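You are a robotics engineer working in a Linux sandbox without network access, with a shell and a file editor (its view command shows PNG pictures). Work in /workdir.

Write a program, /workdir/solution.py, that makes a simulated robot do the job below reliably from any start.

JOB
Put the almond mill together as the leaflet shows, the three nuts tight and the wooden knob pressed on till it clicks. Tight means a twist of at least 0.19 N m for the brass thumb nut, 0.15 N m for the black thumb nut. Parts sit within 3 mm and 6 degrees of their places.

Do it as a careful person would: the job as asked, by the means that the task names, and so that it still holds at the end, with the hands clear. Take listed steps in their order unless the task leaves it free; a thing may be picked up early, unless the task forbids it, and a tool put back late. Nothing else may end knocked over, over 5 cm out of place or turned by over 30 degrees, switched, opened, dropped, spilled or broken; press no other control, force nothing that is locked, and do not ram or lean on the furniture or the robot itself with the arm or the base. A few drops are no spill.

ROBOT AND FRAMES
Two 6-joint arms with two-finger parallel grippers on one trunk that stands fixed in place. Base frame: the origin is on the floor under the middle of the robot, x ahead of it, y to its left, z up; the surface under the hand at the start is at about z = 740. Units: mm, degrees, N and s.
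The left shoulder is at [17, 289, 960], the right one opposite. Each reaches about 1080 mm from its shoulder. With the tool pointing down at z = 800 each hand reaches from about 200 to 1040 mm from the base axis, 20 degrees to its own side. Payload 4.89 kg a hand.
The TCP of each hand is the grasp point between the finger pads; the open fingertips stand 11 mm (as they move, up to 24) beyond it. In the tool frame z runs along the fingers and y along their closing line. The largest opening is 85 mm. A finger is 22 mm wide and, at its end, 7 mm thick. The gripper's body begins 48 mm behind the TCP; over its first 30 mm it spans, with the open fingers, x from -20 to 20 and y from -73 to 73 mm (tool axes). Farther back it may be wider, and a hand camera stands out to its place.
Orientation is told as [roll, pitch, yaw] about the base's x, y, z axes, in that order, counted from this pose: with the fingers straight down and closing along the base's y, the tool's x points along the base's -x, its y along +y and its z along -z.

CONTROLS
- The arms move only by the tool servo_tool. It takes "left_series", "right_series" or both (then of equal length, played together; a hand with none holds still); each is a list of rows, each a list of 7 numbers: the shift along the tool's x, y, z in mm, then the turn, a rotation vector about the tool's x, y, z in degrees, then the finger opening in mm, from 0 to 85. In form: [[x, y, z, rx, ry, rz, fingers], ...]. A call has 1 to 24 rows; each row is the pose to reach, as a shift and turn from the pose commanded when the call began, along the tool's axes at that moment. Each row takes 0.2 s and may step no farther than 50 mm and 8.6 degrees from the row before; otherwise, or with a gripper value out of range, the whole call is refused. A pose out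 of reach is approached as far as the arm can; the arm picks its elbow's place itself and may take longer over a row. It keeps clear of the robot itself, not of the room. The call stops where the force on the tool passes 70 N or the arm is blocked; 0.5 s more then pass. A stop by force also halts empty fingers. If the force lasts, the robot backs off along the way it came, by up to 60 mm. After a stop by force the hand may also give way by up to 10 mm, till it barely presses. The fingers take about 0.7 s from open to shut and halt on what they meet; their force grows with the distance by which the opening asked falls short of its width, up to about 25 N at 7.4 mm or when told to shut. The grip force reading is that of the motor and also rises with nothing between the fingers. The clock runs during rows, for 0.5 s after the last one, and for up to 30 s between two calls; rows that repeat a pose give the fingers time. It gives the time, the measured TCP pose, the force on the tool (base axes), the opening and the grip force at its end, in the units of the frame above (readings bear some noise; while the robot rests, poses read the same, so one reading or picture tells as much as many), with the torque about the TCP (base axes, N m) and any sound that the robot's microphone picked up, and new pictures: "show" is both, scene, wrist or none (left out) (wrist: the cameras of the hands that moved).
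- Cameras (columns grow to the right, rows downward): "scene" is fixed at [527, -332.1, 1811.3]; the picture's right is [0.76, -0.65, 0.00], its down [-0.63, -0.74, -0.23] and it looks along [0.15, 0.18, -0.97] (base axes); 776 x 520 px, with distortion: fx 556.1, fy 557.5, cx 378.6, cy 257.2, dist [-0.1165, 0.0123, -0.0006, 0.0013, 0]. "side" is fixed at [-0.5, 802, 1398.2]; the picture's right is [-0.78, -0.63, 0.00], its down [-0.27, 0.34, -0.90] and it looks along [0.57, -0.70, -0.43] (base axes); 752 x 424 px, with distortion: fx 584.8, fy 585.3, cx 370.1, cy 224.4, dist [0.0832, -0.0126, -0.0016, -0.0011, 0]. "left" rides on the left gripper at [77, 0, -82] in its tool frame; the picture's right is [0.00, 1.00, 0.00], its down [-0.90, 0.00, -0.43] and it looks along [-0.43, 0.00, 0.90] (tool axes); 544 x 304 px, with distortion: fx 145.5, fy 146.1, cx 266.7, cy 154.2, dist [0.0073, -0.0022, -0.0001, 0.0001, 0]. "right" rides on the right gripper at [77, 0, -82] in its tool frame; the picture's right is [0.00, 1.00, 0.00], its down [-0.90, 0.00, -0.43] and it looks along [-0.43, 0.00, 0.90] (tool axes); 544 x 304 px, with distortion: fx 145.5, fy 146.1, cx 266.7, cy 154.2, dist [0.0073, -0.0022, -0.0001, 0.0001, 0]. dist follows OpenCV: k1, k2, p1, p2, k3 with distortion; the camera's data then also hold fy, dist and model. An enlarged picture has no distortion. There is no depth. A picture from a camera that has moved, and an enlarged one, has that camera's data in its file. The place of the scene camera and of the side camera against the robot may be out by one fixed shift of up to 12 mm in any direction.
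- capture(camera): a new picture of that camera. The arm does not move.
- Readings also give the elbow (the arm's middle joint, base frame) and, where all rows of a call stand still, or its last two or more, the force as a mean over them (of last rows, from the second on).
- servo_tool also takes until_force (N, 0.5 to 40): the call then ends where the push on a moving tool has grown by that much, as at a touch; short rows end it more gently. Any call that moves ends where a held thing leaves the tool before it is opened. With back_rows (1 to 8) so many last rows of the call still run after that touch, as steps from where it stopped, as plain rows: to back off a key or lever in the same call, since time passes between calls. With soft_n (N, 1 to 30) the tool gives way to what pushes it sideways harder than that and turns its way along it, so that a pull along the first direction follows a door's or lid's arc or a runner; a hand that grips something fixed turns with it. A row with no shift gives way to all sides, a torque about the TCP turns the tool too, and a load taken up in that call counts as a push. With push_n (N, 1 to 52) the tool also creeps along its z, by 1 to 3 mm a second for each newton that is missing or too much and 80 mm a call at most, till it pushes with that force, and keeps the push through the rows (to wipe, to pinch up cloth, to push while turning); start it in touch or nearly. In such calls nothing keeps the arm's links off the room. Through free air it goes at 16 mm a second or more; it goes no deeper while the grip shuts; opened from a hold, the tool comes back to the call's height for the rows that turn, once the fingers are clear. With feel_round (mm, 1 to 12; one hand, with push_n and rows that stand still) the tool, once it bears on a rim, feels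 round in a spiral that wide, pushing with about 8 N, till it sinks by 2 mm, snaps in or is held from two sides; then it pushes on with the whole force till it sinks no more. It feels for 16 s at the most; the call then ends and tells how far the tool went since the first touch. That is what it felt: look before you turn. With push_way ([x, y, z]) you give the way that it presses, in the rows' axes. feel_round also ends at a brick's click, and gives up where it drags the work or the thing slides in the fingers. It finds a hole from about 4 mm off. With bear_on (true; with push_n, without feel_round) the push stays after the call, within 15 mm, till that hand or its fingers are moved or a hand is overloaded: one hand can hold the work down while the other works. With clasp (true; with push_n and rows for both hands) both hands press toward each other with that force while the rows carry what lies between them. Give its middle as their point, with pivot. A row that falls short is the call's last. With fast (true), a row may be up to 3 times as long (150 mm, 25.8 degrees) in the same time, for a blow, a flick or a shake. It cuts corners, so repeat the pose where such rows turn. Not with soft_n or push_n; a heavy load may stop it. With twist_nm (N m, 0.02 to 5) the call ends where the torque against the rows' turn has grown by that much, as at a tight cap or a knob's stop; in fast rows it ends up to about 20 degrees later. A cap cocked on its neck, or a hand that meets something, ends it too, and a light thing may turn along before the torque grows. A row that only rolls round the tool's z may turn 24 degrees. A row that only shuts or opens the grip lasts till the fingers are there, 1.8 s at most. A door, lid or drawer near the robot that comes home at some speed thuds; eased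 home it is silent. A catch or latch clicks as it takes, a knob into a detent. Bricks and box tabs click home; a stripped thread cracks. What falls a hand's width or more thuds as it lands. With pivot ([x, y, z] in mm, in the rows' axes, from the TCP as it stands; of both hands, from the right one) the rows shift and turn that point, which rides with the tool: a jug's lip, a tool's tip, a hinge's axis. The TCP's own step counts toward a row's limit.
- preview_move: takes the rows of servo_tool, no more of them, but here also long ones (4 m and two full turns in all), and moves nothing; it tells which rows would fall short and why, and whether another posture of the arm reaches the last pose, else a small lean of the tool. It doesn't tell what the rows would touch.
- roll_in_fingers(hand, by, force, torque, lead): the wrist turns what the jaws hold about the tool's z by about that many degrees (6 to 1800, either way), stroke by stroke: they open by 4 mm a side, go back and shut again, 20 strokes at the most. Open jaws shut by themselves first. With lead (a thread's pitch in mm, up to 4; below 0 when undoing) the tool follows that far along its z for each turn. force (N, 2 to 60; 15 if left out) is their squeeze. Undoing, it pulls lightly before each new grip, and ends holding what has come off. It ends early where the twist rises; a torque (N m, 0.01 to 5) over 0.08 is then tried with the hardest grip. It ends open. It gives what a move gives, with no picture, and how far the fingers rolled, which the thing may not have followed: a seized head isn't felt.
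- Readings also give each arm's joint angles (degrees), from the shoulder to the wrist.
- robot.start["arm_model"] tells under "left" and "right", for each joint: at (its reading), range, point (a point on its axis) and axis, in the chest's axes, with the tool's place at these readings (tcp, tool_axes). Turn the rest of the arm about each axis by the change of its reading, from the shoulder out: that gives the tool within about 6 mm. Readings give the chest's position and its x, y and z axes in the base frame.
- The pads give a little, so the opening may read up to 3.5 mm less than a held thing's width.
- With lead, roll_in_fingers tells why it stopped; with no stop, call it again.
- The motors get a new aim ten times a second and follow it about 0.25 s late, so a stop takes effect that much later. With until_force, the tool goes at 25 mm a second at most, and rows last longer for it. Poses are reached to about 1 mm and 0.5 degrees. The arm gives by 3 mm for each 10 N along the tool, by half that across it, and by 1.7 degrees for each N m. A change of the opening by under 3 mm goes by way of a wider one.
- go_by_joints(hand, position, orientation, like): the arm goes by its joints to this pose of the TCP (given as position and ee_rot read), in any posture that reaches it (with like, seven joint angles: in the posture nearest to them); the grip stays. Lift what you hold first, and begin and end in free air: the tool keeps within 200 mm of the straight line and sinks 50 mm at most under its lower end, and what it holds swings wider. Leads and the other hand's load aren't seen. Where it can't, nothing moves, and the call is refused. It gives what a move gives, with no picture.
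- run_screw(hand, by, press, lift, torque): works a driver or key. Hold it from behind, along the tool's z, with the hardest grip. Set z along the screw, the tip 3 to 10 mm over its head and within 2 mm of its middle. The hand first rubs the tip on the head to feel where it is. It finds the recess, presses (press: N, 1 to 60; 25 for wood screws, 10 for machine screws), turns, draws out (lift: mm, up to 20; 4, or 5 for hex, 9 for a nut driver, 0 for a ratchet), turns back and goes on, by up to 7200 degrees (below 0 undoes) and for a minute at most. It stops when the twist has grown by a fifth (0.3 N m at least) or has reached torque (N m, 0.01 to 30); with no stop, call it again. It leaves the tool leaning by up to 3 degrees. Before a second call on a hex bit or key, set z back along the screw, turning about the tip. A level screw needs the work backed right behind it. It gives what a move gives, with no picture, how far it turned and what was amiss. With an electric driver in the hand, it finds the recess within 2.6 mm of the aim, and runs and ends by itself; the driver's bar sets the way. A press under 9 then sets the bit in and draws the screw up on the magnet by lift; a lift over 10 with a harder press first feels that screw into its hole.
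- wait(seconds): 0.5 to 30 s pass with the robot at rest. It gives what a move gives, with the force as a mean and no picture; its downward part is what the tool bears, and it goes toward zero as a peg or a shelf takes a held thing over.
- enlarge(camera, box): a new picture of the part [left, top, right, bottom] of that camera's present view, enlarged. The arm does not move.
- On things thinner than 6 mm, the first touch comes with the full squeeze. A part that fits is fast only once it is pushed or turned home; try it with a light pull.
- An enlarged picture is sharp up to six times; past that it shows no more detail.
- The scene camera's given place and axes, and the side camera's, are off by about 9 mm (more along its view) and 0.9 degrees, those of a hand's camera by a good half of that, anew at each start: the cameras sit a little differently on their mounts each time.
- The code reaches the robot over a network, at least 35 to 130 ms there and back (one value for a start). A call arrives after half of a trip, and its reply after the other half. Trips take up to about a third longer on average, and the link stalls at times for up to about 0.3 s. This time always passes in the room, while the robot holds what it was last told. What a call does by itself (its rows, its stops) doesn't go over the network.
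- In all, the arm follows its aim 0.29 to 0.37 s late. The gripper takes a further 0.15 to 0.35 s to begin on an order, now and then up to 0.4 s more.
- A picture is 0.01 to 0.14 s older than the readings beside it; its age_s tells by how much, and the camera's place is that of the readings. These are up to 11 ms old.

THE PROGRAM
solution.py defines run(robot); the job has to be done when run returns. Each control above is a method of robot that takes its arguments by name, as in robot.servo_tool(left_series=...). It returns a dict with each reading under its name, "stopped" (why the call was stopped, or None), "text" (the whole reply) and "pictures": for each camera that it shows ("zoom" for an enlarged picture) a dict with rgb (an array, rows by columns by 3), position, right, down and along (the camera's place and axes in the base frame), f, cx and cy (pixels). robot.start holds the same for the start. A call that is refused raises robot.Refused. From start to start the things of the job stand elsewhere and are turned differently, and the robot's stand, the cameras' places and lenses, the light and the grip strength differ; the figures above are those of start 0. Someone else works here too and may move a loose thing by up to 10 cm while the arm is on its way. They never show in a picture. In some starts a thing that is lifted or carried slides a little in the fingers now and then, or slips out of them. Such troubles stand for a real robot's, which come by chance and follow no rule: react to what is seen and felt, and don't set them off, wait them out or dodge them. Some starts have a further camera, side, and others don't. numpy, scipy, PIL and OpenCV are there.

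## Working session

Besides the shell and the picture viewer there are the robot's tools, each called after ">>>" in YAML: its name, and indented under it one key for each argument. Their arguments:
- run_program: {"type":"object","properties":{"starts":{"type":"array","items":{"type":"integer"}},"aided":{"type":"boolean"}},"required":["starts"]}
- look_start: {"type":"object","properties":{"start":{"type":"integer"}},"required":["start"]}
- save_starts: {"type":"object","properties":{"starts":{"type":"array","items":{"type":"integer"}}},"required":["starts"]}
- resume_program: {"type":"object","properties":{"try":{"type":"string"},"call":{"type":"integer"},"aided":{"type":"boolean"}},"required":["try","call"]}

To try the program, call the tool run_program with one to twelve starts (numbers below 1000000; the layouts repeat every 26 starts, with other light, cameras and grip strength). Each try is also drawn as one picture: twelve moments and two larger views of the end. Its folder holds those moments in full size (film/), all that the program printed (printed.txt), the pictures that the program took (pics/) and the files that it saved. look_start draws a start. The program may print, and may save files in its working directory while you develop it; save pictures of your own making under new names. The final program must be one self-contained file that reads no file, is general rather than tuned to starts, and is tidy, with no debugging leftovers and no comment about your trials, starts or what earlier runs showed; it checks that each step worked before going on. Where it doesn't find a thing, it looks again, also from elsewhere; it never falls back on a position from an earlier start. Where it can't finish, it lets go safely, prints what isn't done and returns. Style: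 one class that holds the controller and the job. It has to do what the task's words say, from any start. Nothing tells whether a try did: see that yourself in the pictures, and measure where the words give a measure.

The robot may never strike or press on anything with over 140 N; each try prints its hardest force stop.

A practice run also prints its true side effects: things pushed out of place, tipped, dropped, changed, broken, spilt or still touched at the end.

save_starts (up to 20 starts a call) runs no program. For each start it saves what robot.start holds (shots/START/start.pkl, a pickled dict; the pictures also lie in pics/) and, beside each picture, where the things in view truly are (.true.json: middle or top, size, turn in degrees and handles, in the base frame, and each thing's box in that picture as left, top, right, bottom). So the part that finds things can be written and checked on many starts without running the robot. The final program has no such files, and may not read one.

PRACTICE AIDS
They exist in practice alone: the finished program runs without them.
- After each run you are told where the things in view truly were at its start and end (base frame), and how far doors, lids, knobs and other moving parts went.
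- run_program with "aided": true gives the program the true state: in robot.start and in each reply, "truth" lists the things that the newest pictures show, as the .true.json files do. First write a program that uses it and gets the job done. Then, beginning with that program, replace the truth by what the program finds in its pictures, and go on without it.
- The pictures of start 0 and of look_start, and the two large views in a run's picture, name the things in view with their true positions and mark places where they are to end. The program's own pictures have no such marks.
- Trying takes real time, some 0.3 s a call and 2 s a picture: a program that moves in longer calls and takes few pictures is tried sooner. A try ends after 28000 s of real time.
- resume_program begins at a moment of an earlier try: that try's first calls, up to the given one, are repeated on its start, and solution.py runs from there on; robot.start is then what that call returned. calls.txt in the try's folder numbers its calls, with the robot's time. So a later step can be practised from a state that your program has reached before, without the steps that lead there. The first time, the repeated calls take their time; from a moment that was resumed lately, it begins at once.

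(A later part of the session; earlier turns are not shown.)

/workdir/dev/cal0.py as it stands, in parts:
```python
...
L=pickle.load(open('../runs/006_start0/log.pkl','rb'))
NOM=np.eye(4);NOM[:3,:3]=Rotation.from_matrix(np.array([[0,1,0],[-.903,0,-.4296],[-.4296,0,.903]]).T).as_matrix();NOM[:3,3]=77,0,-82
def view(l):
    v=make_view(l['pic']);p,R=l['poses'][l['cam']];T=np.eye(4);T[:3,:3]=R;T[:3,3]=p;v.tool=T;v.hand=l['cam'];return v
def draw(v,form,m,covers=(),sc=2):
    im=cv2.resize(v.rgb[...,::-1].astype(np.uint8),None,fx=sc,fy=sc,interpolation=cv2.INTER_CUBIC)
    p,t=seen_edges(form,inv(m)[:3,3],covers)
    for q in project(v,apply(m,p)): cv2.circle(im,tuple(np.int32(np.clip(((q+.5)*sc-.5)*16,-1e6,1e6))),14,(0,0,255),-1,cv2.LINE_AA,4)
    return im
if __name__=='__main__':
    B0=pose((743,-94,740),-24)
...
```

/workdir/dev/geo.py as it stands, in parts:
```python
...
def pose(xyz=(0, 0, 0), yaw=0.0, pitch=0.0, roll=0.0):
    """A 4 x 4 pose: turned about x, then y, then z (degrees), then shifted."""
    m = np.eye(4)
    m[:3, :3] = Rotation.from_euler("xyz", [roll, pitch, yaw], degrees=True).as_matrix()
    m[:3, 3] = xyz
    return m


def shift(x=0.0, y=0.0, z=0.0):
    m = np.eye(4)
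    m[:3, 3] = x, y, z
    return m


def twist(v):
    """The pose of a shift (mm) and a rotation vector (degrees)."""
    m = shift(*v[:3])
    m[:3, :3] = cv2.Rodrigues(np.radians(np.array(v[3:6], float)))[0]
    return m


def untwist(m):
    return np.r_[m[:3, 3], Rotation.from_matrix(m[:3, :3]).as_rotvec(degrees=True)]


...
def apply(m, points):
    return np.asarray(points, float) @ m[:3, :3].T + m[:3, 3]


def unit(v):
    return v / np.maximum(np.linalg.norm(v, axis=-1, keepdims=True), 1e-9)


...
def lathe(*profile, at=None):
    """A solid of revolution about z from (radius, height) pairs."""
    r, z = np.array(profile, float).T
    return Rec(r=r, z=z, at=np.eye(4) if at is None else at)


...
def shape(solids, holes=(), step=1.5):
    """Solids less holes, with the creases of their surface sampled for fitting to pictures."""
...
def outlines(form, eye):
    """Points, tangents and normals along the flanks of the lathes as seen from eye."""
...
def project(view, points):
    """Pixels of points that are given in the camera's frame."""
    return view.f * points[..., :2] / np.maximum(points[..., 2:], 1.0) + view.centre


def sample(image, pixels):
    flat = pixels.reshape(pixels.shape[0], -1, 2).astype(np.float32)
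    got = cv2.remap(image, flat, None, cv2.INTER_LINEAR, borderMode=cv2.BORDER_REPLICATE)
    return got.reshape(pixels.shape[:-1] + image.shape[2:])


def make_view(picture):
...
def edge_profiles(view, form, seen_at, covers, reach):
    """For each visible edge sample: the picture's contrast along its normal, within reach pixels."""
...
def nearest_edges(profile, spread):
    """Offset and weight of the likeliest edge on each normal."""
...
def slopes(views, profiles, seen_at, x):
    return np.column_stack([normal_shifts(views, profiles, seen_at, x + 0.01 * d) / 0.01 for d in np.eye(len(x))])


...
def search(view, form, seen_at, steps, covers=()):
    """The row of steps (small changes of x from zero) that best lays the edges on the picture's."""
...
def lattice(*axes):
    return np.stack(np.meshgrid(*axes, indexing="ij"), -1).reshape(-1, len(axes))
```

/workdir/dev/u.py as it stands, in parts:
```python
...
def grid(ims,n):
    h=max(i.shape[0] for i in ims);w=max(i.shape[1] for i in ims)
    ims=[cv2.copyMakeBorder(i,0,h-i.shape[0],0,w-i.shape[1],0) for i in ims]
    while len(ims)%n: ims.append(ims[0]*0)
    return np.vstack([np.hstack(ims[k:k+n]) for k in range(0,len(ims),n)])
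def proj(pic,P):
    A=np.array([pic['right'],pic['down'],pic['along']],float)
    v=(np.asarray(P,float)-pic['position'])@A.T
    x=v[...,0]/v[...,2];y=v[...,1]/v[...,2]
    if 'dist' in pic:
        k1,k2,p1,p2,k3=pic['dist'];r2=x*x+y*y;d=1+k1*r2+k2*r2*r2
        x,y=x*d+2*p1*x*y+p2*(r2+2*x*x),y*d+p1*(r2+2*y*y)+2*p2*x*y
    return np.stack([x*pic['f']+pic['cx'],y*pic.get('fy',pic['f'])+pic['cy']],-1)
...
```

View /workdir/dev/a.png

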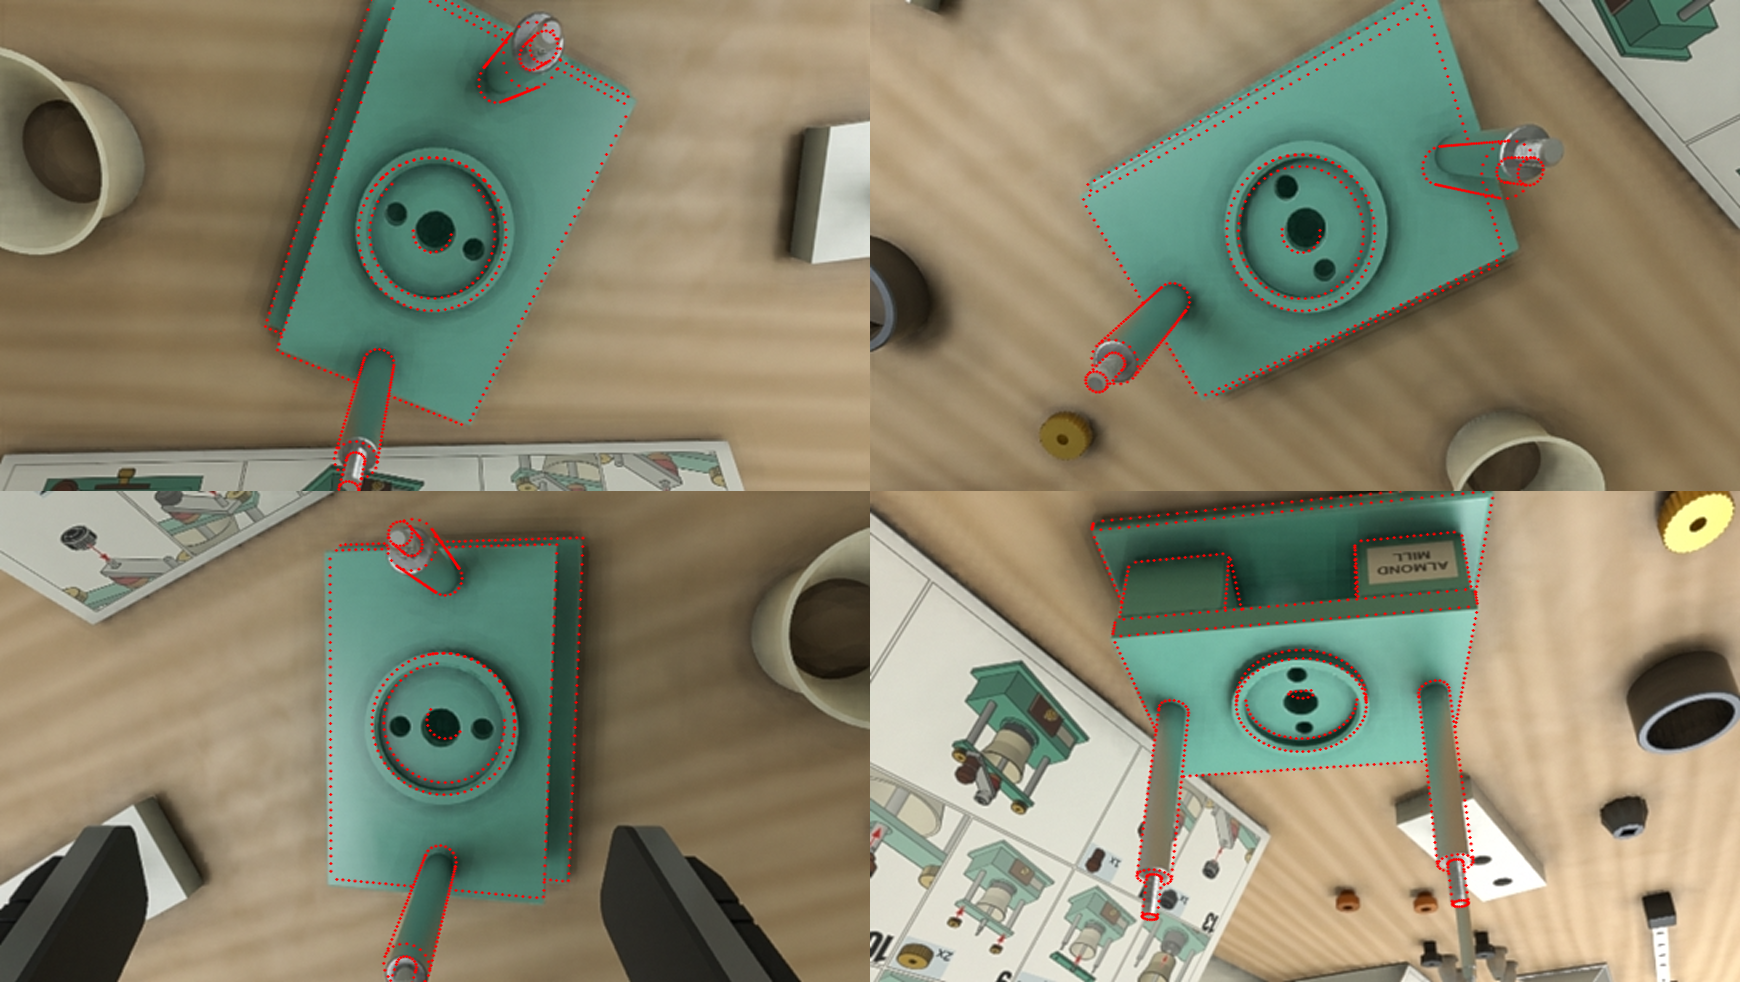

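```bash
cd /workdir/dev; cat > cal1.py <<'E'
from cal0 import *
from scipy.optimize import least_squares
sift=cv2.SIFT_create(contrastThreshold=0.01)
def matches(V):
    K=[]
    for v in V:
        g=cv2.resize(cv2.cvtColor(v.rgb.astype(np.uint8),cv2.COLOR_RGB2GRAY),None,fx=2,fy=2,interpolation=cv2.INTER_CUBIC)
        k,d=sift.detectAndCompute(g,None);K.append((np.array([p.pt for p in k])/2-.25-.125,d))
    M=[]
    for i in range(len(V)):
        for j in range(i):
            m=[a for a,b in cv2.BFMatcher().knnMatch(K[i][1],K[j][1],2) if a.distance<.7*b.distance]
            if len(m)>4: M.append((i,j,K[i][0][[a.queryIdx for a in m]],K[j][0][[a.trainIdx for a in m]]))
    return M
def rays(v,C,uv): return unit(np.c_[(uv-v.centre)/v.f,np.ones(len(uv))])@C[:3,:3].T
for h,V in (('left',[view(l) for l in L[:7]]),('right',[view(l) for l in L[7:14]])):
    M=matches(V)
    for mode in('tool','given'):
        def res(x):
            C=[(v.tool@NOM if mode=='tool' else v.given)@twist(x) for v in V];o=[]
            for i,j,a,b in M:
                n=unit(np.cross(rays(V[i],C[i],a),rays(V[j],C[j],b)));o.append(n@(C[i][:3,3]-C[j][:3,3]))
            return np.concatenate(o)
        r=least_squares(res,np.zeros(6),loss='cauchy',f_scale=1);r=least_squares(res,r.x,loss='cauchy',f_scale=.3)
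        e=abs(r.fun);print(h,mode,r.x,len(e),(e<2).sum(),np.median(e[e<2]))
E
time python3 cal1.py
```

```text
left tool [ 0.22  1.88  7.63  0.02 -0.02  0.05] 2384 1515 0.1881065568850501
left given [ 0.4   1.15  6.12 -0.14 -0.01 -0.1 ] 2384 1517 0.18085760216004526
right tool [-0.92  2.44  9.84  0.03  0.67 -0.15] 2076 1307 0.2090473137302727
right given [-0.44  3.45  9.23  0.2   0.58 -0.16] 2076 1309 0.1782819169312722
real	0m5.592s
user	0m8.463s
sys	0m0.654s
```

```bash
cd /workdir/dev; cat > dims.py <<'E'
from cal0 import *
from scipy.spatial import cKDTree
def allpts(form,eye): return np.vstack([form.points]+[o[0] for o in outlines(form,eye)])
def fitdims(V,M,make,d,dsig,psig,reaches=(8,6,4,3,2,2,2),covers=None,verbose=True):
    "per-view free pose (prior psig about M), shared dims"
    names=list(d);d0=np.array([d[k] for k in names],float);dd=d0.copy();X=[np.zeros(6) for _ in V]
    ds=np.array([dsig.get(k,dsig['*']) for k in names]);n=len(names);covers=covers or [()]*len(V)
    for reach in reaches:
        form=make(Rec(**dict(zip(names,dd))));pert=[make(Rec(**dict(zip(names,dd+.004*e)))) for e in np.eye(n)]
        Js=[];os=[];ws=[]
        for i,v in enumerate(V):
            g=lambda x:[M[i]@twist(x)];m=g(X[i])[0];e=edge_profiles(v,form,m,covers[i],reach+1);o,w=nearest_edges(e,reach*.6)
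            J=np.zeros((len(o),n+6*len(V)));J[:,n+6*i:n+6*i+6]=slopes([v],[e],g,X[i]);eye=inv(m)[:3,3]
            for k,f in enumerate(pert):
                P=allpts(f,eye);dist,j=cKDTree(P).query(e.points);q=np.where(dist[:,None]<.03,P[j],e.points)
                J[:,k]=((project(v,apply(m,q))-e.uv)*e.normal).sum(1)/.004
            Js.append(J);os.append(o);ws.append(w)
        J=np.vstack(Js);o=np.concatenate(os);w0=np.concatenate(ws);sg=np.r_[ds,np.tile(psig,len(V))];x=np.r_[dd-d0,np.concatenate(X)];st=0*x
        for _ in range(10):
            w=w0/(1+((o-J@st)/(.3*reach))**2)**2;N=J.T@(w[:,None]*J)+np.diag(sg**-2.);st=np.linalg.solve(N,J.T@(w*o)-x/sg**2)
        dd+=st[:n];X=[a+b for a,b in zip(X,st[n:].reshape(-1,6))]
    sd=np.sqrt(np.diag(np.linalg.inv(N)))[:n]
    if verbose: print(' '.join(f'{k}={a:.2f}'+('?' if s>.3 else '') for k,a,s in zip(names,dd,sd)),'| supp %.2f'%np.mean((w0>.3)&(abs(o-J@st)<1)))
    return dict(zip(names,dd)),[m@twist(x) for m,x in zip(M,X)],make(Rec(**dict(zip(names,dd))))
def body(d):
    return shape([box(-d.bx,d.bx,d.by0,d.by1,0,d.bz),box(-d.wx,-d.sx,d.wy0,d.wy1,d.bz,d.tz0),box(d.sx,d.wx,d.wy0,d.wy1,d.bz,d.tz0),box(-d.sx,d.sx,42,d.wy1,d.bz,d.tz0),box(-d.tx,d.tx,d.ty0,d.ty1,d.tz0,d.tz),lathe((d.ro,d.tz),(d.ro,d.rz))]
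   +[lathe((d.pr,d.tz),(d.pr,d.pz),at=shift(s*d.px)) for s in(-1,1)]+[lathe((d.sr,d.pz),(d.sr,d.sz-1),(d.sr-.9,d.sz),at=shift(s*d.px)) for s in(-1,1)],
   [lathe((d.ri,d.tz),(d.ri,d.rz-d.rc),(d.ri2,d.rz)),lathe((d.hr,44),(d.hr,d.tz))]+[lathe((d.kr,43),(d.kr,d.tz),at=shift(0,s*d.ky)) for s in(-1,1)],step=3)
if __name__=='__main__':
    d=dict(bx=85,by0=-60,by1=60,bz=6,wx=74,sx=28,wy0=-44,wy1=50,tz0=45,tx=75,ty0=-45,ty1=51,tz=56,ro=31,rz=61,pr=7,pz=146,px=62,sr=3,sz=163,ri=26.3,rc=1.5,ri2=27.2,hr=8,kr=4.5,ky=17)
    V=[view(l) for l in L[:14]];B0=pose((743,-94,740),-24)
    cor=dict(left=[.4,1.15,4,-.14,0,-.1],right=[-.44,3.45,6,.2,.58,-.16]);M=[]
    for v in V:
        m0=inv(v.given@twist(cor[v.hand]))@B0;f=lambda x:[shift(x[0],x[1])@m0]
        x,sc=search(v,body(Rec(**d)),f,lattice(np.arange(-6,6,.5),np.arange(-6,6,.5)));M.append(f(x)[0])
    for it in range(2): d,M,form=fitdims(V,M,body,d,{'*':2,'bx':.02,'rc':.1,'sz':.3},np.array([4,4,4,1,1,1.]))
    pickle.dump((d,M),open('body.pkl','wb'))
    from scipy.optimize import least_squares
    for mode in('tool','given'):
        def res(x):
            Bp=B0@twist([x[0],x[1],x[15],0,0,x[2]]);o=[]
            for v,m in zip(V,M):
                C=(v.tool@NOM if mode=='tool' else v.given)@twist(x[3:9] if v.hand=='left' else x[9:15])
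                o.append(untwist(inv(Bp@shift(0,0,60))@C@m@shift(0,0,60))*[1,1,1,2,2,2])
            return np.concatenate(o)
        r=least_squares(res,np.zeros(16));print(mode,r.x,r.fun.reshape(-1,6).std(0))
    cv2.imwrite('a.png',grid([draw(V[i],form,M[i],sc=1.6) for i in (0,2,6,13)],2))
E
time python3 dims.py
```

```text
bx=85.00 by0=-60.17 by1=60.04 bz=6.10? wx=73.28 sx=28.87 wy0=-45.59 wy1=48.33 tz0=44.59? tx=75.13 ty0=-45.16 ty1=51.14 tz=55.53? ro=32.13 rz=61.20? pr=6.38 pz=144.40? px=62.27 sr=2.87 sz=163.12 ri=27.24 rc=1.55 ri2=26.53 hr=8.05 kr=4.26 ky=17.57 | supp 0.88
bx=85.00 by0=-60.17 by1=60.04 bz=6.08? wx=73.27 sx=28.89 wy0=-45.59 wy1=48.23 tz0=44.55? tx=75.12 ty0=-45.15 ty1=51.13 tz=55.51? ro=32.12 rz=61.19? pr=6.38 pz=144.36? px=62.26 sr=2.86 sz=163.13 ri=27.27 rc=1.59 ri2=26.52 hr=8.05 kr=4.26 ky=17.57 | supp 0.89
tool [ 0.43  0.09  0.41  0.26  0.99  4.88 -0.19 -0.01 -0.03 -1.23  2.2   7.97 -0.03  0.76 -0.18 -0.19] [0.16 0.17 0.17 0.12 0.08 0.11]
given [-0.25  0.28  0.27  0.53  1.02  4.8  -0.11 -0.06  0.1  -0.83  2.77  6.91  0.02  0.68 -0.1  -0.2 ] [0.29 0.36 0.28 0.13 0.12 0.06]
real	0m36.338s
user	0m39.727s
sys	0m0.496s
```

View /workdir/dev/a.png

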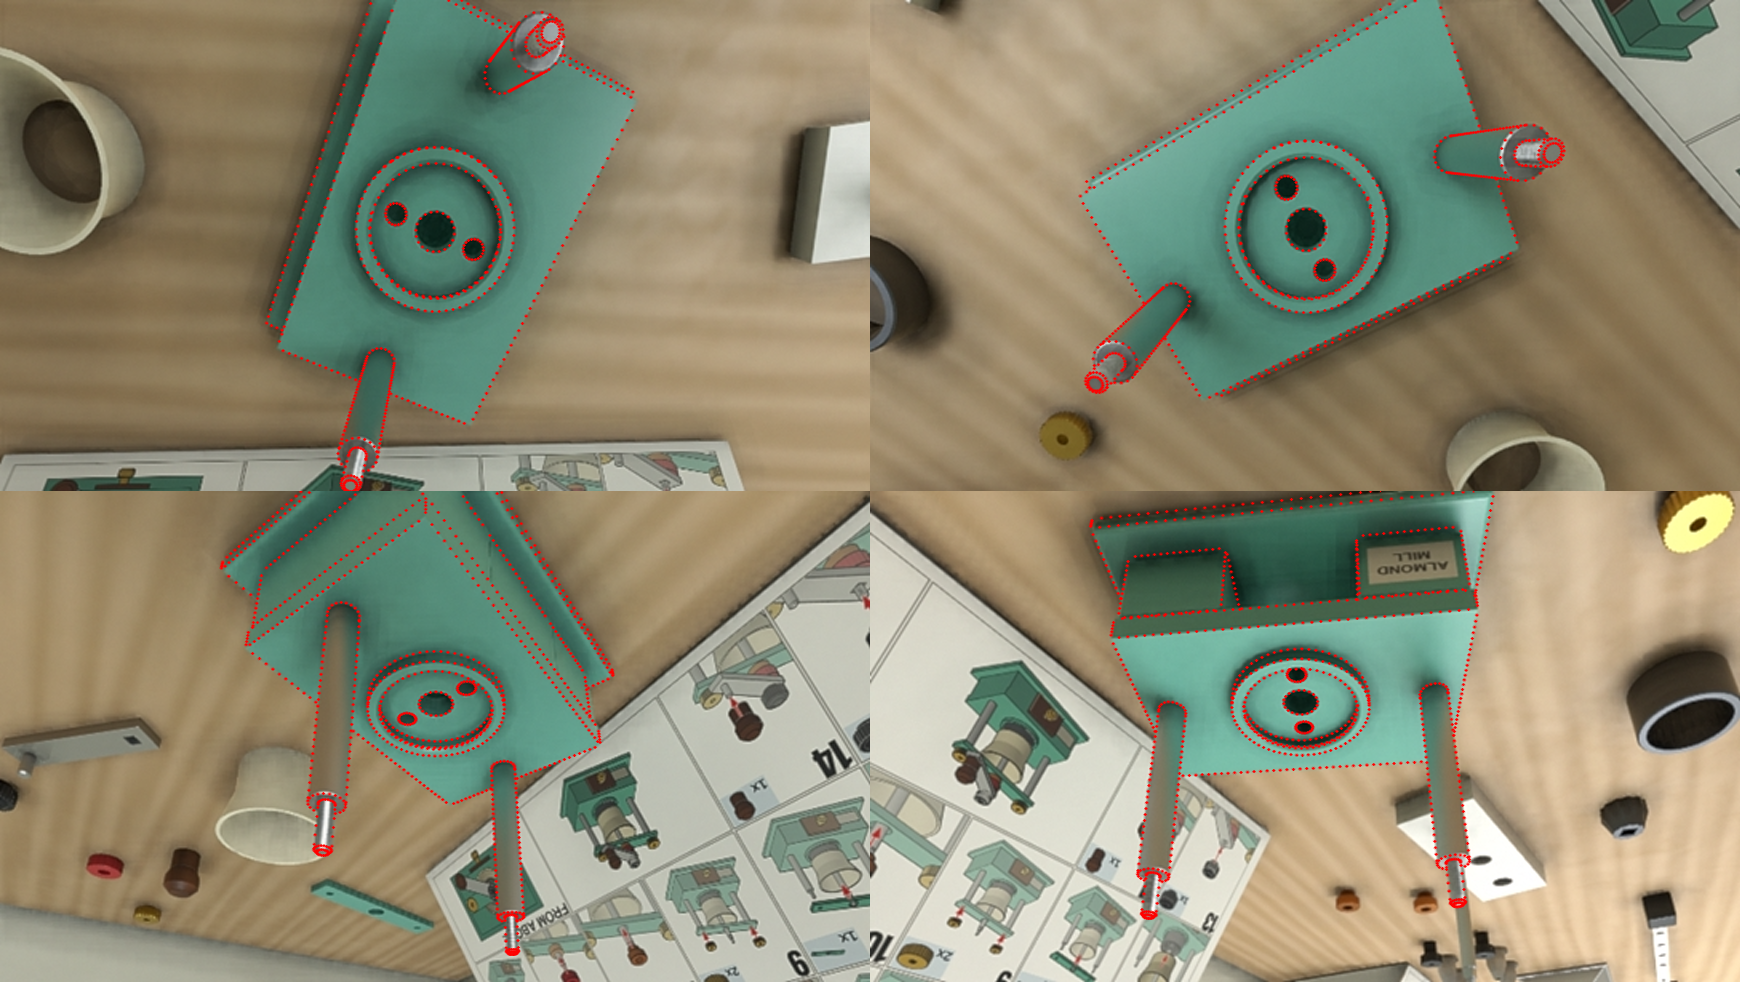

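```bash
cd /workdir/dev; cat > dims2.py <<'E'
from dims import *
cor=dict(left=[.26,.99,4.88,-.19,-.01,-.03],right=[-1.23,2.2,7.97,-.03,.76,-.18])
def cam(v): return v.tool@NOM@twist(cor[v.hand])
def tool(l,h):
    T=np.eye(4);T[:3,3],T[:3,:3]=l['poses'][h];return T
def tip(w): return 11-43.7+np.sqrt(57.5**2-(37.4-(85-w)/2)**2)
def fingers(w):
    t=tip(w);return shape([box(-11,11,*sorted((s*w/2,s*(w/2+7.5))),t-37.5,t) for s in(-1,1)]+[box(-14,14,*sorted((s*w/2,s*(w/2+14))),-90,t-36) for s in(-1,1)])
P=dict(
bush=(14,'left',(797,253,767.2,0),lambda d:shape([lathe((d.r0,0),(d.r0,d.z0)),lathe((d.r1,d.z0),(d.r1,d.h))],[lathe((d.hc,0),(d.hr,1),(d.hr,d.h))]),dict(r0=8,z0=7.5,r1=12,h=17,hr=5.3,hc=6)),
cone=(24,'left',(613,177,766.2,-108),lambda d:shape([lathe((d.r0,0),(d.r0,d.z0),(d.r1,d.h))],[box(-d.s,d.s,-d.s,d.s,0,d.h)]),dict(r0=15.5,z0=5,r1=10,h=22,s=5.5)),
ring=(28,'left',(577,51,778.2,0),lambda d:shape([lathe((d.r,0),(d.r,d.h))],[lathe((d.r0,0),(d.r1,d.h))]),dict(r=26,h=30,r0=18.5,r1=21.3)),
hopper=(32,'right',(715,-263,792.6,0),lambda d:shape([lathe((d.r0,0),(d.r0,d.z0),(d.r1,d.h))],[lathe((d.sr,0),(d.sr,d.sz)),lathe((d.tr,d.sz),(d.ir,d.h))],step=2.5),dict(r0=29.5,z0=28,r1=38.5,h=53,sr=26.5,sz=8,tr=21,ir=36)),
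collar=(36,'right',(616,-473,767.4,0),lambda d:shape([lathe((d.r,0),(d.r,d.h))],[lathe((d.hr,0),(d.hr,d.h))]),dict(r=14.3,h=12,hr=5.3)),
black=(44,'right',(540,-379,767.6,0),lambda d:shape([lathe((d.r0,0),(d.r0,d.z0)),lathe((d.r1,d.z0),(d.r1,d.z1)),lathe((d.r2,d.z1),(d.r3,d.h))],[lathe((d.hr,0),(d.hr,12))]),dict(r0=7.5,z0=5,r1=12.7,z1=16,r2=9,r3=6,h=19,hr=3.5)),
knob=(48,'right',(677,-424,786.6,0),lambda d:shape([lathe((d.r0,0),(d.r0,d.z0),(d.r1,d.z1),(d.r1,d.z2),(d.r2,d.h))],[lathe((d.hr,0),(d.hr,16))]),dict(r0=11,z0=17,r1=14.4,z1=25,z2=32,r2=8.5,h=39,hr=4.5)))
ims=[]
for n,(i0,h,(x,y,z,yaw),mk,d) in P.items():
    V=[view(l) for l in L[i0:i0+4]];O=pose((x,y,740),yaw);G=pose((x,y,z),0 if h=='left' else 60)@np.diag([-1,1,-1,1.]);inh=inv(G)@O
    M=[inv(cam(V[0]))@O]+[inv(cam(v))@tool(l,h)@inh for v,l in zip(V[1:],L[i0+1:])]
    cov=[()]+[[(fingers(L[i0+1]['w'][h]),inv(inh),.5)]]*3
    for k,v in enumerate(V):
        m0=M[k];f=lambda x:[shift(x[0],x[1])@m0];M[k]=f(search(v,mk(Rec(**d)),f,lattice(*[np.arange(-2.5,2.5,.2)]*2),cov[k])[0])[0]
    print(n,end=' ');d,M2,form=fitdims(V,M,mk,d,{'*':1,'h':.15},np.array([.5,.5,.5,1,1,1.]),covers=cov)
    print('   in hand',[untwist(inv(inh)@inv(tool(l,h))@cam(v)@m)[:5].round(1).tolist() for v,l,m in zip(V[1:],L[i0+1:],M2[1:])])
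# spindle, from the side
def spindle(d): return shape([lathe((d.pr-1.3,0),(d.pr,1.5),(d.pr,d.z1)),lathe((d.cr,d.z1),(d.cr,d.z2)),box(-d.s,d.s,-d.s,d.s,d.z2,d.z3),lathe((d.r,d.z3),(d.r,d.z4)),box(-d.t,d.t,-d.t,d.t,d.z4,d.z5),lathe((d.tr,d.z5),(d.tr,d.h-1),(d.tr-.9,d.h))],step=1)
d=dict(pr=5,z1=15,cr=9,z2=19,s=5.25,z3=37,r=5,z4=123.5,t=3.5,z5=130.5,tr=2.9,h=143)
O=pose((729,118,745),-83);inh=inv(pose((729.7,117.8,873.6))@np.diag([-1,1,-1,1.]))@O
V=[view(l) for l in L[18:24]];M=[inv(cam(V[0]))@O]+[inv(cam(v))@tool(l,'left')@inh for v,l in zip(V[1:],L[19:])];cov=[()]+[[(fingers(9.9),inv(inh),.5)]]*5
for k,v in enumerate(V):
    m0=M[k];f=lambda x:[shift(x[0],x[1])@m0];M[k]=f(search(v,spindle(Rec(**d)),f,lattice(*[np.arange(-3,3,.2)]*2),cov[k])[0])[0]
d,M,form=fitdims(V,M,spindle,d,{'*':1,'h':.1},np.array([.5,.5,.5,.3,.3,1.]),covers=cov);ims+=[draw(V[i],form,M[i],cov[i],sc=1)[:,150:-150] for i in (0,1,3,5)]
def zv(i):
    p=json.load(open('../runs/003_start0/pics/%03d_zoom.json'%i));p['rgb']=cv2.imread('../runs/003_start0/pics/%03d_zoom.png'%i)[...,::-1];return make_view(p)
Q=dict(bridge=((18,20),pose((871,-442,740),-18),lambda d:shape([box(-d.l,d.l,-d.w,d.w,0,d.h)],[lathe((d.r,0),(d.r,d.h))]+[lathe((d.k,0),(d.k,d.h),at=shift(s*d.p)) for s in(-1,1)]),dict(l=76,w=13,h=8,r=8.2,k=3.6,p=62)),
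crank=((16,24),pose((591,-291,740),-138)@shift(-38),lambda d:shape([box(d.x0,d.x0+2*d.l,-d.w,d.w,0,d.t),lathe((d.r,d.t),(d.r,d.h-1),(d.r-1,d.h),at=shift(d.p))],[box(-d.s,d.s,-d.s,d.s,0,d.t)]),dict(x0=-12,l=50,w=11,t=8,r=4,h=24,p=76,s=3.8)),
brass=((13,22),pose((572,-65,740)),lambda d:shape([lathe((7.5,0),(7.5,d.z0)),lathe((d.r,d.z0),(d.r,d.h))],[lathe((d.hr,0),(d.hr,d.h))]),dict(z0=3,r=12.7,h=14,hr=3.2)),
drawer=((13,22),pose((464,-58,740),51)@shift(0,-28.5),lambda d:shape([box(-d.w,d.w,0,d.l,0,d.t),box(-d.fw,d.fw,-d.f,0,0,d.h),lathe((4.5,0),(4.5,d.k0),at=pose((0,-d.f,d.kz),roll=90)),lathe((d.kr,d.k0),(d.kr,d.k1-3),(d.kr-2.5,d.k1),at=pose((0,-d.f,d.kz),roll=90))],[box(-d.iw,d.iw,d.i0,d.i1,3,d.t)]),dict(w=27.5,l=83,t=35,fw=29.5,f=6,h=40,kz=20,k0=9,k1=20,kr=9,iw=24.5,i0=3,i1=80)))
for n,(idx,O,mk,d) in Q.items():
    V=[zv(i) for i in idx];M=[]
    for v in V:
        m0=inv(v.given)@O;f=lambda x:[shift(x[0],x[1])@m0];m0=f(search(v,mk(Rec(**d)),f,lattice(*[np.arange(-25,25,.5)]*2))[0])[0];M.append(m0)
    print(n,end=' ');d,M,form=fitdims(V,M,mk,d,{'*':1.5,'h':.2,'l':.1 if n!='drawer' else 1.5},np.array([3,3,3,.7,.7,.7]))
    for v,m in zip(V,M):
        c=project(v,apply(m,(form.lo+form.hi)/2)).astype(int);im=draw(v,form,m,sc=1)
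        if n!='brass': ims.append(im[max(0,c[1]-150):c[1]+150,max(0,c[0]-200):c[0]+200])
cv2.imwrite('a.png',np.vstack([cv2.copyMakeBorder(grid(ims[:4],4),0,0,0,1200-4*244,0),grid(ims[4:],3)]))
E
time python3 dims2.py
```

```text
bush r0=7.39 z0=7.96 r1=11.78 h=16.99 hr=5.31 hc=6.03 | supp 0.77
   in hand [[1.2, 0.0, -0.0, 0.1, 1.3], [-0.0, -0.0, 0.3, 0.0, -0.1], [0.8, -0.0, 0.4, 0.5, 1.3]]
cone r0=15.11 z0=4.94? r1=10.93 h=21.97 s=5.40 | supp 0.53
   in hand [[-0.1, 0.0, 0.1, 0.1, -0.0], [-0.4, -0.2, 0.2, 0.2, 0.1], [0.3, -0.2, -0.2, -0.4, 0.1]]
ring r=26.08 h=29.90 r0=19.10 r1=21.53 | supp 0.71
   in hand [[0.6, -0.0, 0.1, 0.1, -0.2], [-0.3, -0.3, 0.2, 0.1, -0.1], [0.6, -0.3, 0.1, 0.2, -0.2]]
hopper r0=29.83 z0=28.04? r1=38.27 h=53.13 sr=26.74 sz=7.94 tr=22.13 ir=35.69 | supp 0.74
   in hand [[0.1, 0.7, 0.3, 0.0, 0.3], [-0.0, 0.5, 0.5, 0.0, 0.2], [0.3, 0.6, 0.4, -0.1, 0.3]]
collar r=14.03 h=11.90 hr=5.29 | supp 0.68
   in hand [[-0.2, 0.1, 0.2, 0.3, 0.6], [-0.2, 0.0, 0.5, 0.3, -0.1], [-0.1, 0.1, 0.2, -0.3, 0.6]]
black r0=7.91 z0=4.81 r1=12.27 z1=16.01 r2=8.97 r3=5.83 h=18.98 hr=2.91 | supp 0.67
   in hand [[0.1, 0.4, 0.2, -0.1, 0.3], [0.1, -0.1, 0.4, 0.3, 0.1], [0.3, 0.2, 0.3, -0.5, 0.1]]
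knob r0=11.45 z0=16.87? r1=14.54 z1=24.18? z2=32.76 r2=8.51 h=39.02 hr=4.21 | supp 0.85
   in hand [[0.4, 0.6, 0.4, -0.2, -0.3], [0.1, -0.1, 0.5, -0.8, 0.2], [0.9, 0.6, 0.7, 0.3, -0.4]]
pr=4.94 z1=15.13 cr=8.99 z2=19.22 s=5.04 z3=37.33 r=4.95 z4=123.22 t=3.44 z5=130.32 tr=2.63 h=143.02 | supp 0.84
bridge l=75.99 w=13.02 h=7.74 r=8.27 k=3.70 p=62.02 | supp 0.98
crank x0=-11.87 l=50.05 w=11.05 t=7.40 r=3.99 h=23.95 p=76.36 s=3.97 | supp 0.93
brass z0=3.80 r=12.90 h=13.95 hr=2.94 | supp 0.50
drawer w=27.80 l=83.33 t=33.31 fw=29.53 f=4.87 h=40.06 kz=20.84 k0=11.12 k1=21.29 kr=8.98 iw=25.36 i0=3.02 i1=81.01 | supp 0.78
real	0m7.918s
user	0m8.882s
sys	0m0.450s
```

View /workdir/dev/a.png

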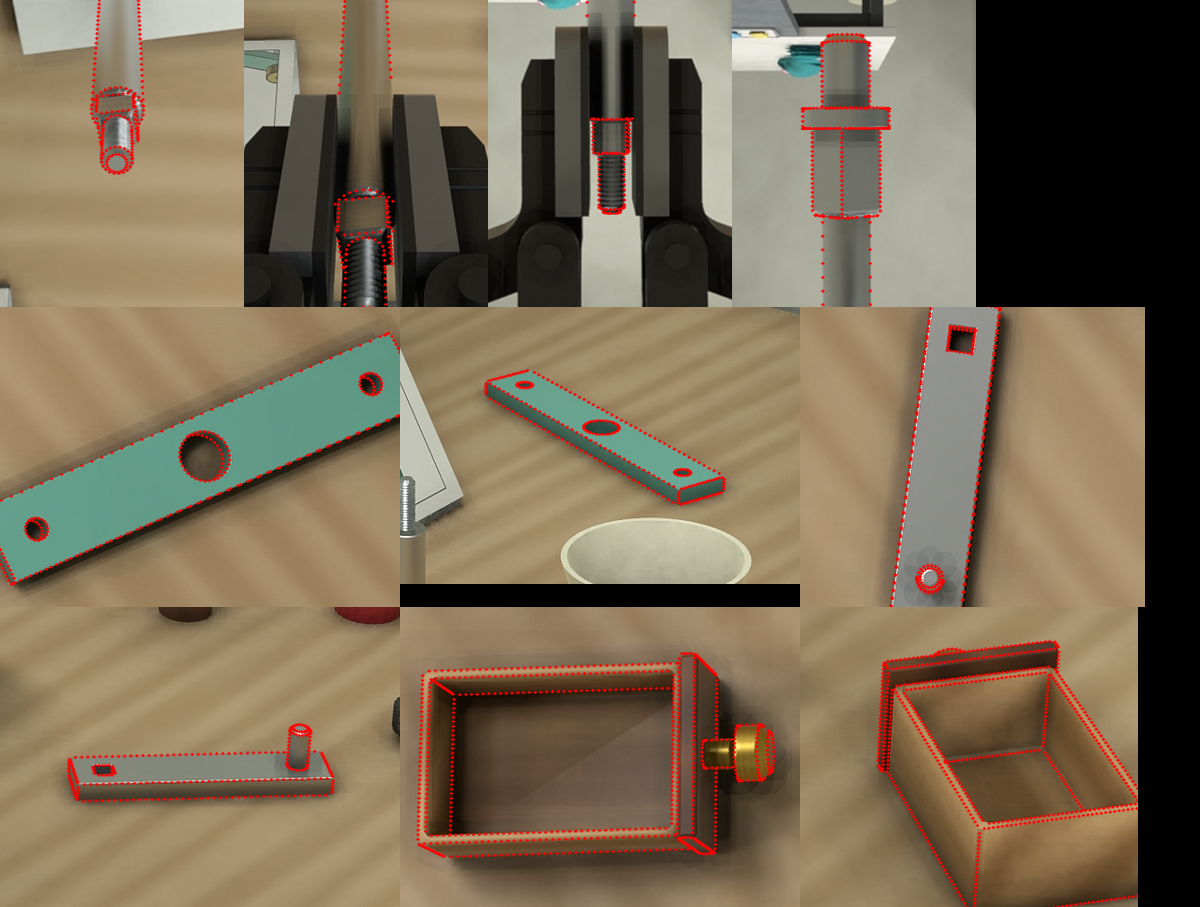

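```bash
cd /workdir/dev
cat > room0.py <<'E'
from u import *; from geo import *
import glob
def ortho(views,x0=250,x1=1350,y0=-900,y1=600,res=2,z=740):
    P=lattice(np.arange(x1,x0,-res),np.arange(y1,y0,-res),[z]).reshape(-1,len(np.arange(y1,y0,-res)),3)
    acc=np.zeros(P.shape,np.float32);W=np.zeros(P.shape[:2],np.float32)
    for v in views:
        uv=project(v,apply(inv(v.camera),P));w=np.clip(np.minimum(uv,v.size-1-uv).min(-1),0,None)**2
        acc+=sample(v.rgb,uv)*w[...,None];W+=w
    return acc/np.maximum(W,1e-6)[...,None]
if __name__=='__main__':
    ims=[]
    for s in (0,7,16,17,10,5):
        L=pickle.load(open(f'../runs/005_start{s}/log.pkl','rb'))
        im=ortho([make_view(l['pic']) for l in L[1:]],res=2.5)[...,::-1].astype(np.uint8).copy()
        for x in range(300,1350,200): cv2.putText(im,str(x),(0,int((1350-x)/2.5)),0,.4,(0,0,255));cv2.line(im,(0,int((1350-x)/2.5)),(12,int((1350-x)/2.5)),(0,0,255))
        for y in range(-800,600,200): cv2.putText(im,str(y),(int((600-y)/2.5),20),0,.4,(0,0,255));cv2.line(im,(int((600-y)/2.5),0),(int((600-y)/2.5),10),(0,0,255))
        ims.append(im)
    cv2.imwrite('a.png',grid(ims,3))
    # leaflet corners, start 0, two cameras
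    def ray(p,uv):
        n=cv2.undistortPoints(np.float64([[uv]]),np.array([[p['f'],0,p['cx']],[0,p.get('fy',p['f']),p['cy']],[0,0,1]]),np.array(p.get('dist',[0,0,0,0,0]),float))[0,0]
        return np.array(p['position']),unit(n[0]*np.array(p['right'])+n[1]*np.array(p['down'])+p['along'])
    c1=json.load(open('../runs/002_start0/pics/001_zoom.json'))
    B=[]
    for uv in([411,515],[152,247]):
        o,d=ray(c1,uv);B.append(o+d*(740-o[2])/d[2])
    print(B,np.linalg.norm(B[0]-B[1]));ax=unit(B[1]-B[0])
    for uv,b in(([608,336],B[0]),([271,18],B[1])):
        o,d=ray(c1,uv);ts=np.arange(500,1200.);P=o+ts[:,None]*d
        print([(P[i].round()) for i in range(0,700,50) if P[i,2]>900 and P[i,2]<1150])
    o,d=ray(c1,[608,336]);o2,d2=ray(c1,[271,18])
    for z in range(960,1100,10):
        a=o+d*(z-o[2])/d[2];b=o2+d2*(z-o2[2])/d2[2];print(z,np.linalg.norm(a-b).round(),((a+b)/2-(B[0]+B[1])/2).round(),end=' | ')
E
python3 room0.py
```

```text
[array([ 876.03544877, -330.70046621,  740.        ]), array([865.22767418,  95.67037751, 740.        ])] 426.5078010542985
[array([ 948., -327., 1131.]), array([ 975., -327., 1089.]), array([1001., -326., 1046.]), array([1027., -326., 1004.]), array([1054., -326.,  961.]), array([1080., -325.,  919.])]
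[array([ 928.,   20., 1150.]), array([ 952.,   40., 1111.]), array([ 975.,   61., 1072.]), array([ 999.,   82., 1033.]), array([1022.,  103.,  994.]), array([1046.,  123.,  955.]), array([1070.,  144.,  916.])]
960 446.0 [178.  15. 220.] | 970 441.0 [172.  12. 230.] | 980 436.0 [166.  10. 240.] | 990 431.0 [160.   7. 250.] | 1000 425.0 [154.   4. 260.] | 1010 420.0 [147.   1. 270.] | 1020 415.0 [141.  -1. 280.] | 1030 410.0 [135.  -4. 290.] | 1040 404.0 [129.  -7. 300.] | 1050 399.0 [123.  -9. 310.] | 1060 394.0 [117. -12. 320.] | 1070 389.0 [111. -15. 330.] | 1080 383.0 [104. -17. 340.] | 1090 378.0 [ 98. -20. 350.] | 
```

View /workdir/dev/a.png

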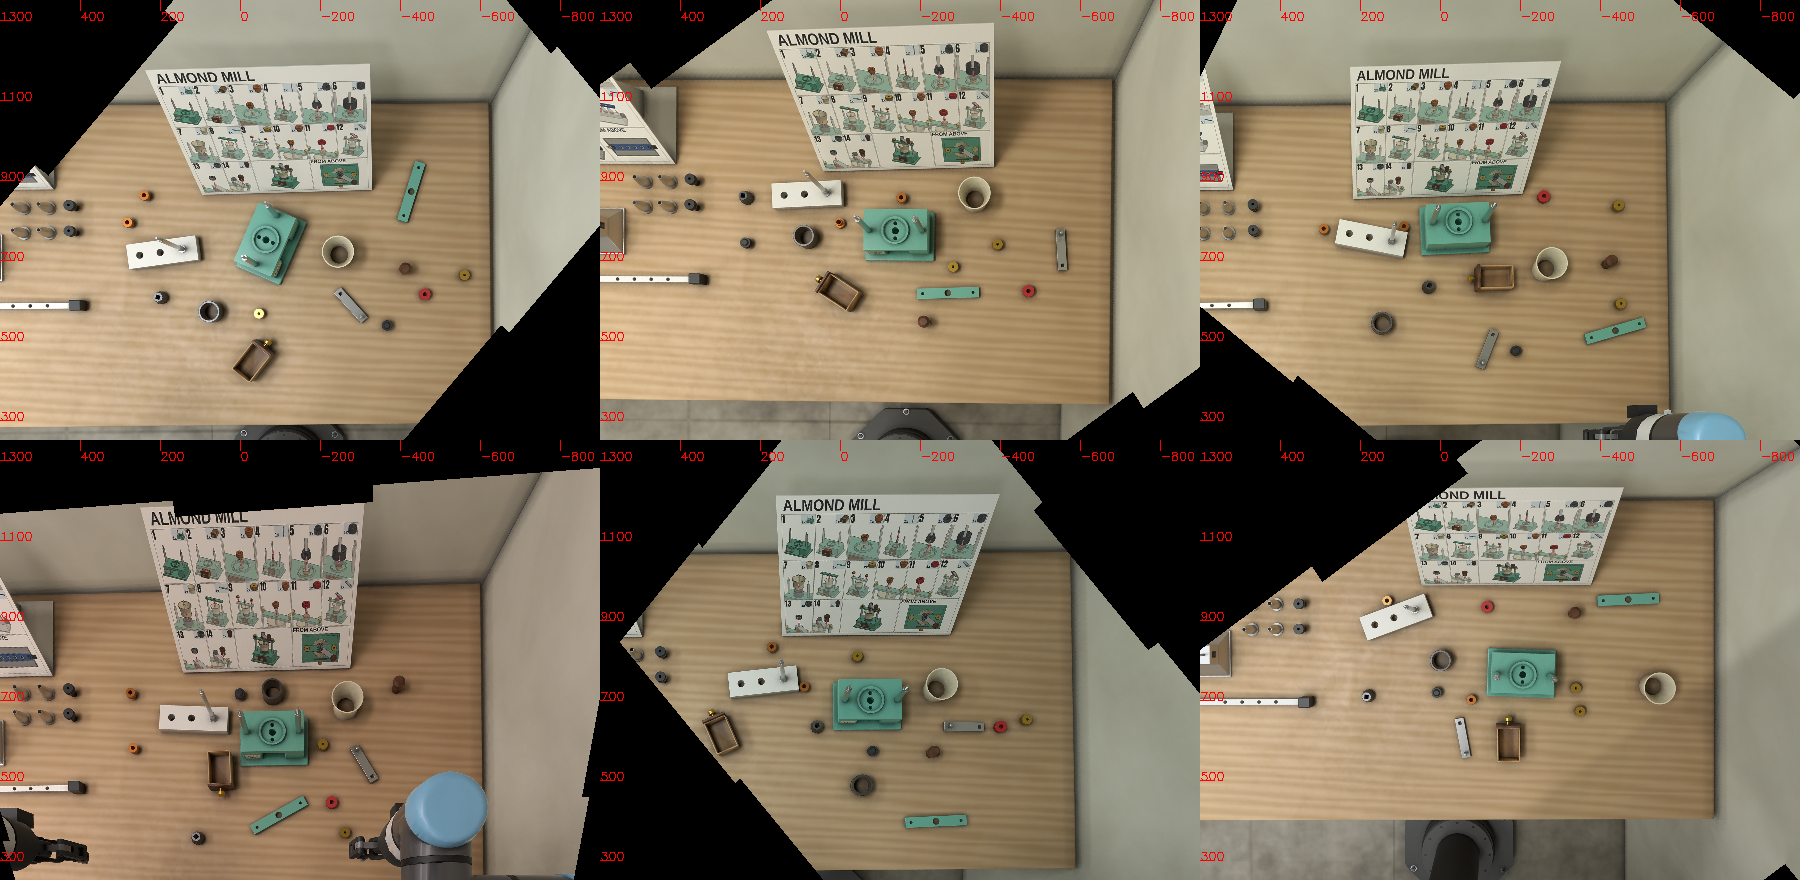

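```bash
cd /workdir/dev; cat > col0.py <<'E'
from u import *
np.set_printoptions(suppress=True,precision=2,linewidth=170)
D={};tiles={}
for s in range(20):
    st=pickle.load(open(f'../shots/{s}/start.pkl','rb'));p=st['pictures']['scene'];rgb=p['rgb'].astype(np.float32)+4
    G=np.stack(np.meshgrid(np.arange(450,850,5),np.arange(-500,250,5),[740]),-1).reshape(-1,3);uv=proj(p,G).round().astype(int);uv=uv[(uv>0).all(1)&(uv[:,0]<776)&(uv[:,1]<520)]
    px=rgb[uv[:,1],uv[:,0]];px=px[px[:,0]>1.25*px[:,2]];wood=np.median(px,0)
    f=lambda c:np.stack([np.log(c[...,0]/c[...,1]),np.log(c[...,2]/c[...,1]),np.log(c.mean(-1))],-1)
    D.setdefault('wood',[]).append(f(px/wood)[::20]);D.setdefault('woodabs',[]).append(f(wood)[None])
    for t in json.load(open(f'../shots/{s}/pics/000_scene.true.json'))['things']:
        l,tp,r,b=t['box'];c=rgb[max(0,tp-3):b+4,max(0,l-3):r+4]
        k=64/max(c.shape[:2]);tiles.setdefault(t['name'],[]).append(cv2.resize(np.clip(c/wood*[165,135,100],0,255).astype(np.uint8)[...,::-1],None,fx=k,fy=k))
        x=f(rgb[tp:b+1,l:r+1]/wood).reshape(-1,3);d=np.hypot(x[:,0],x[:,1]);x=x[d>=np.percentile(d,75)]
        D.setdefault(t['name'],[]).append(np.median(x,0)[None])
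for k,v in D.items():
    v=np.vstack(v);print(k.ljust(16),*[np.percentile(v[:,i],[1,15,50,85,99]) for i in range(3)])
rows=[]
for k,v in tiles.items(): v=v[:24];rows+=v+[v[0]*0]*(24-len(v))
cv2.imwrite('a.png',grid(rows,24))
E
python3 col0.py
```

```text
Traceback (most recent call last):
  File "/workdir/dev/col0.py", line 11, in <module>
    l,tp,r,b=t['box'];c=rgb[max(0,tp-3):b+4,max(0,l-3):r+4]
             ~^^^^^^^
KeyError: 'box'
```

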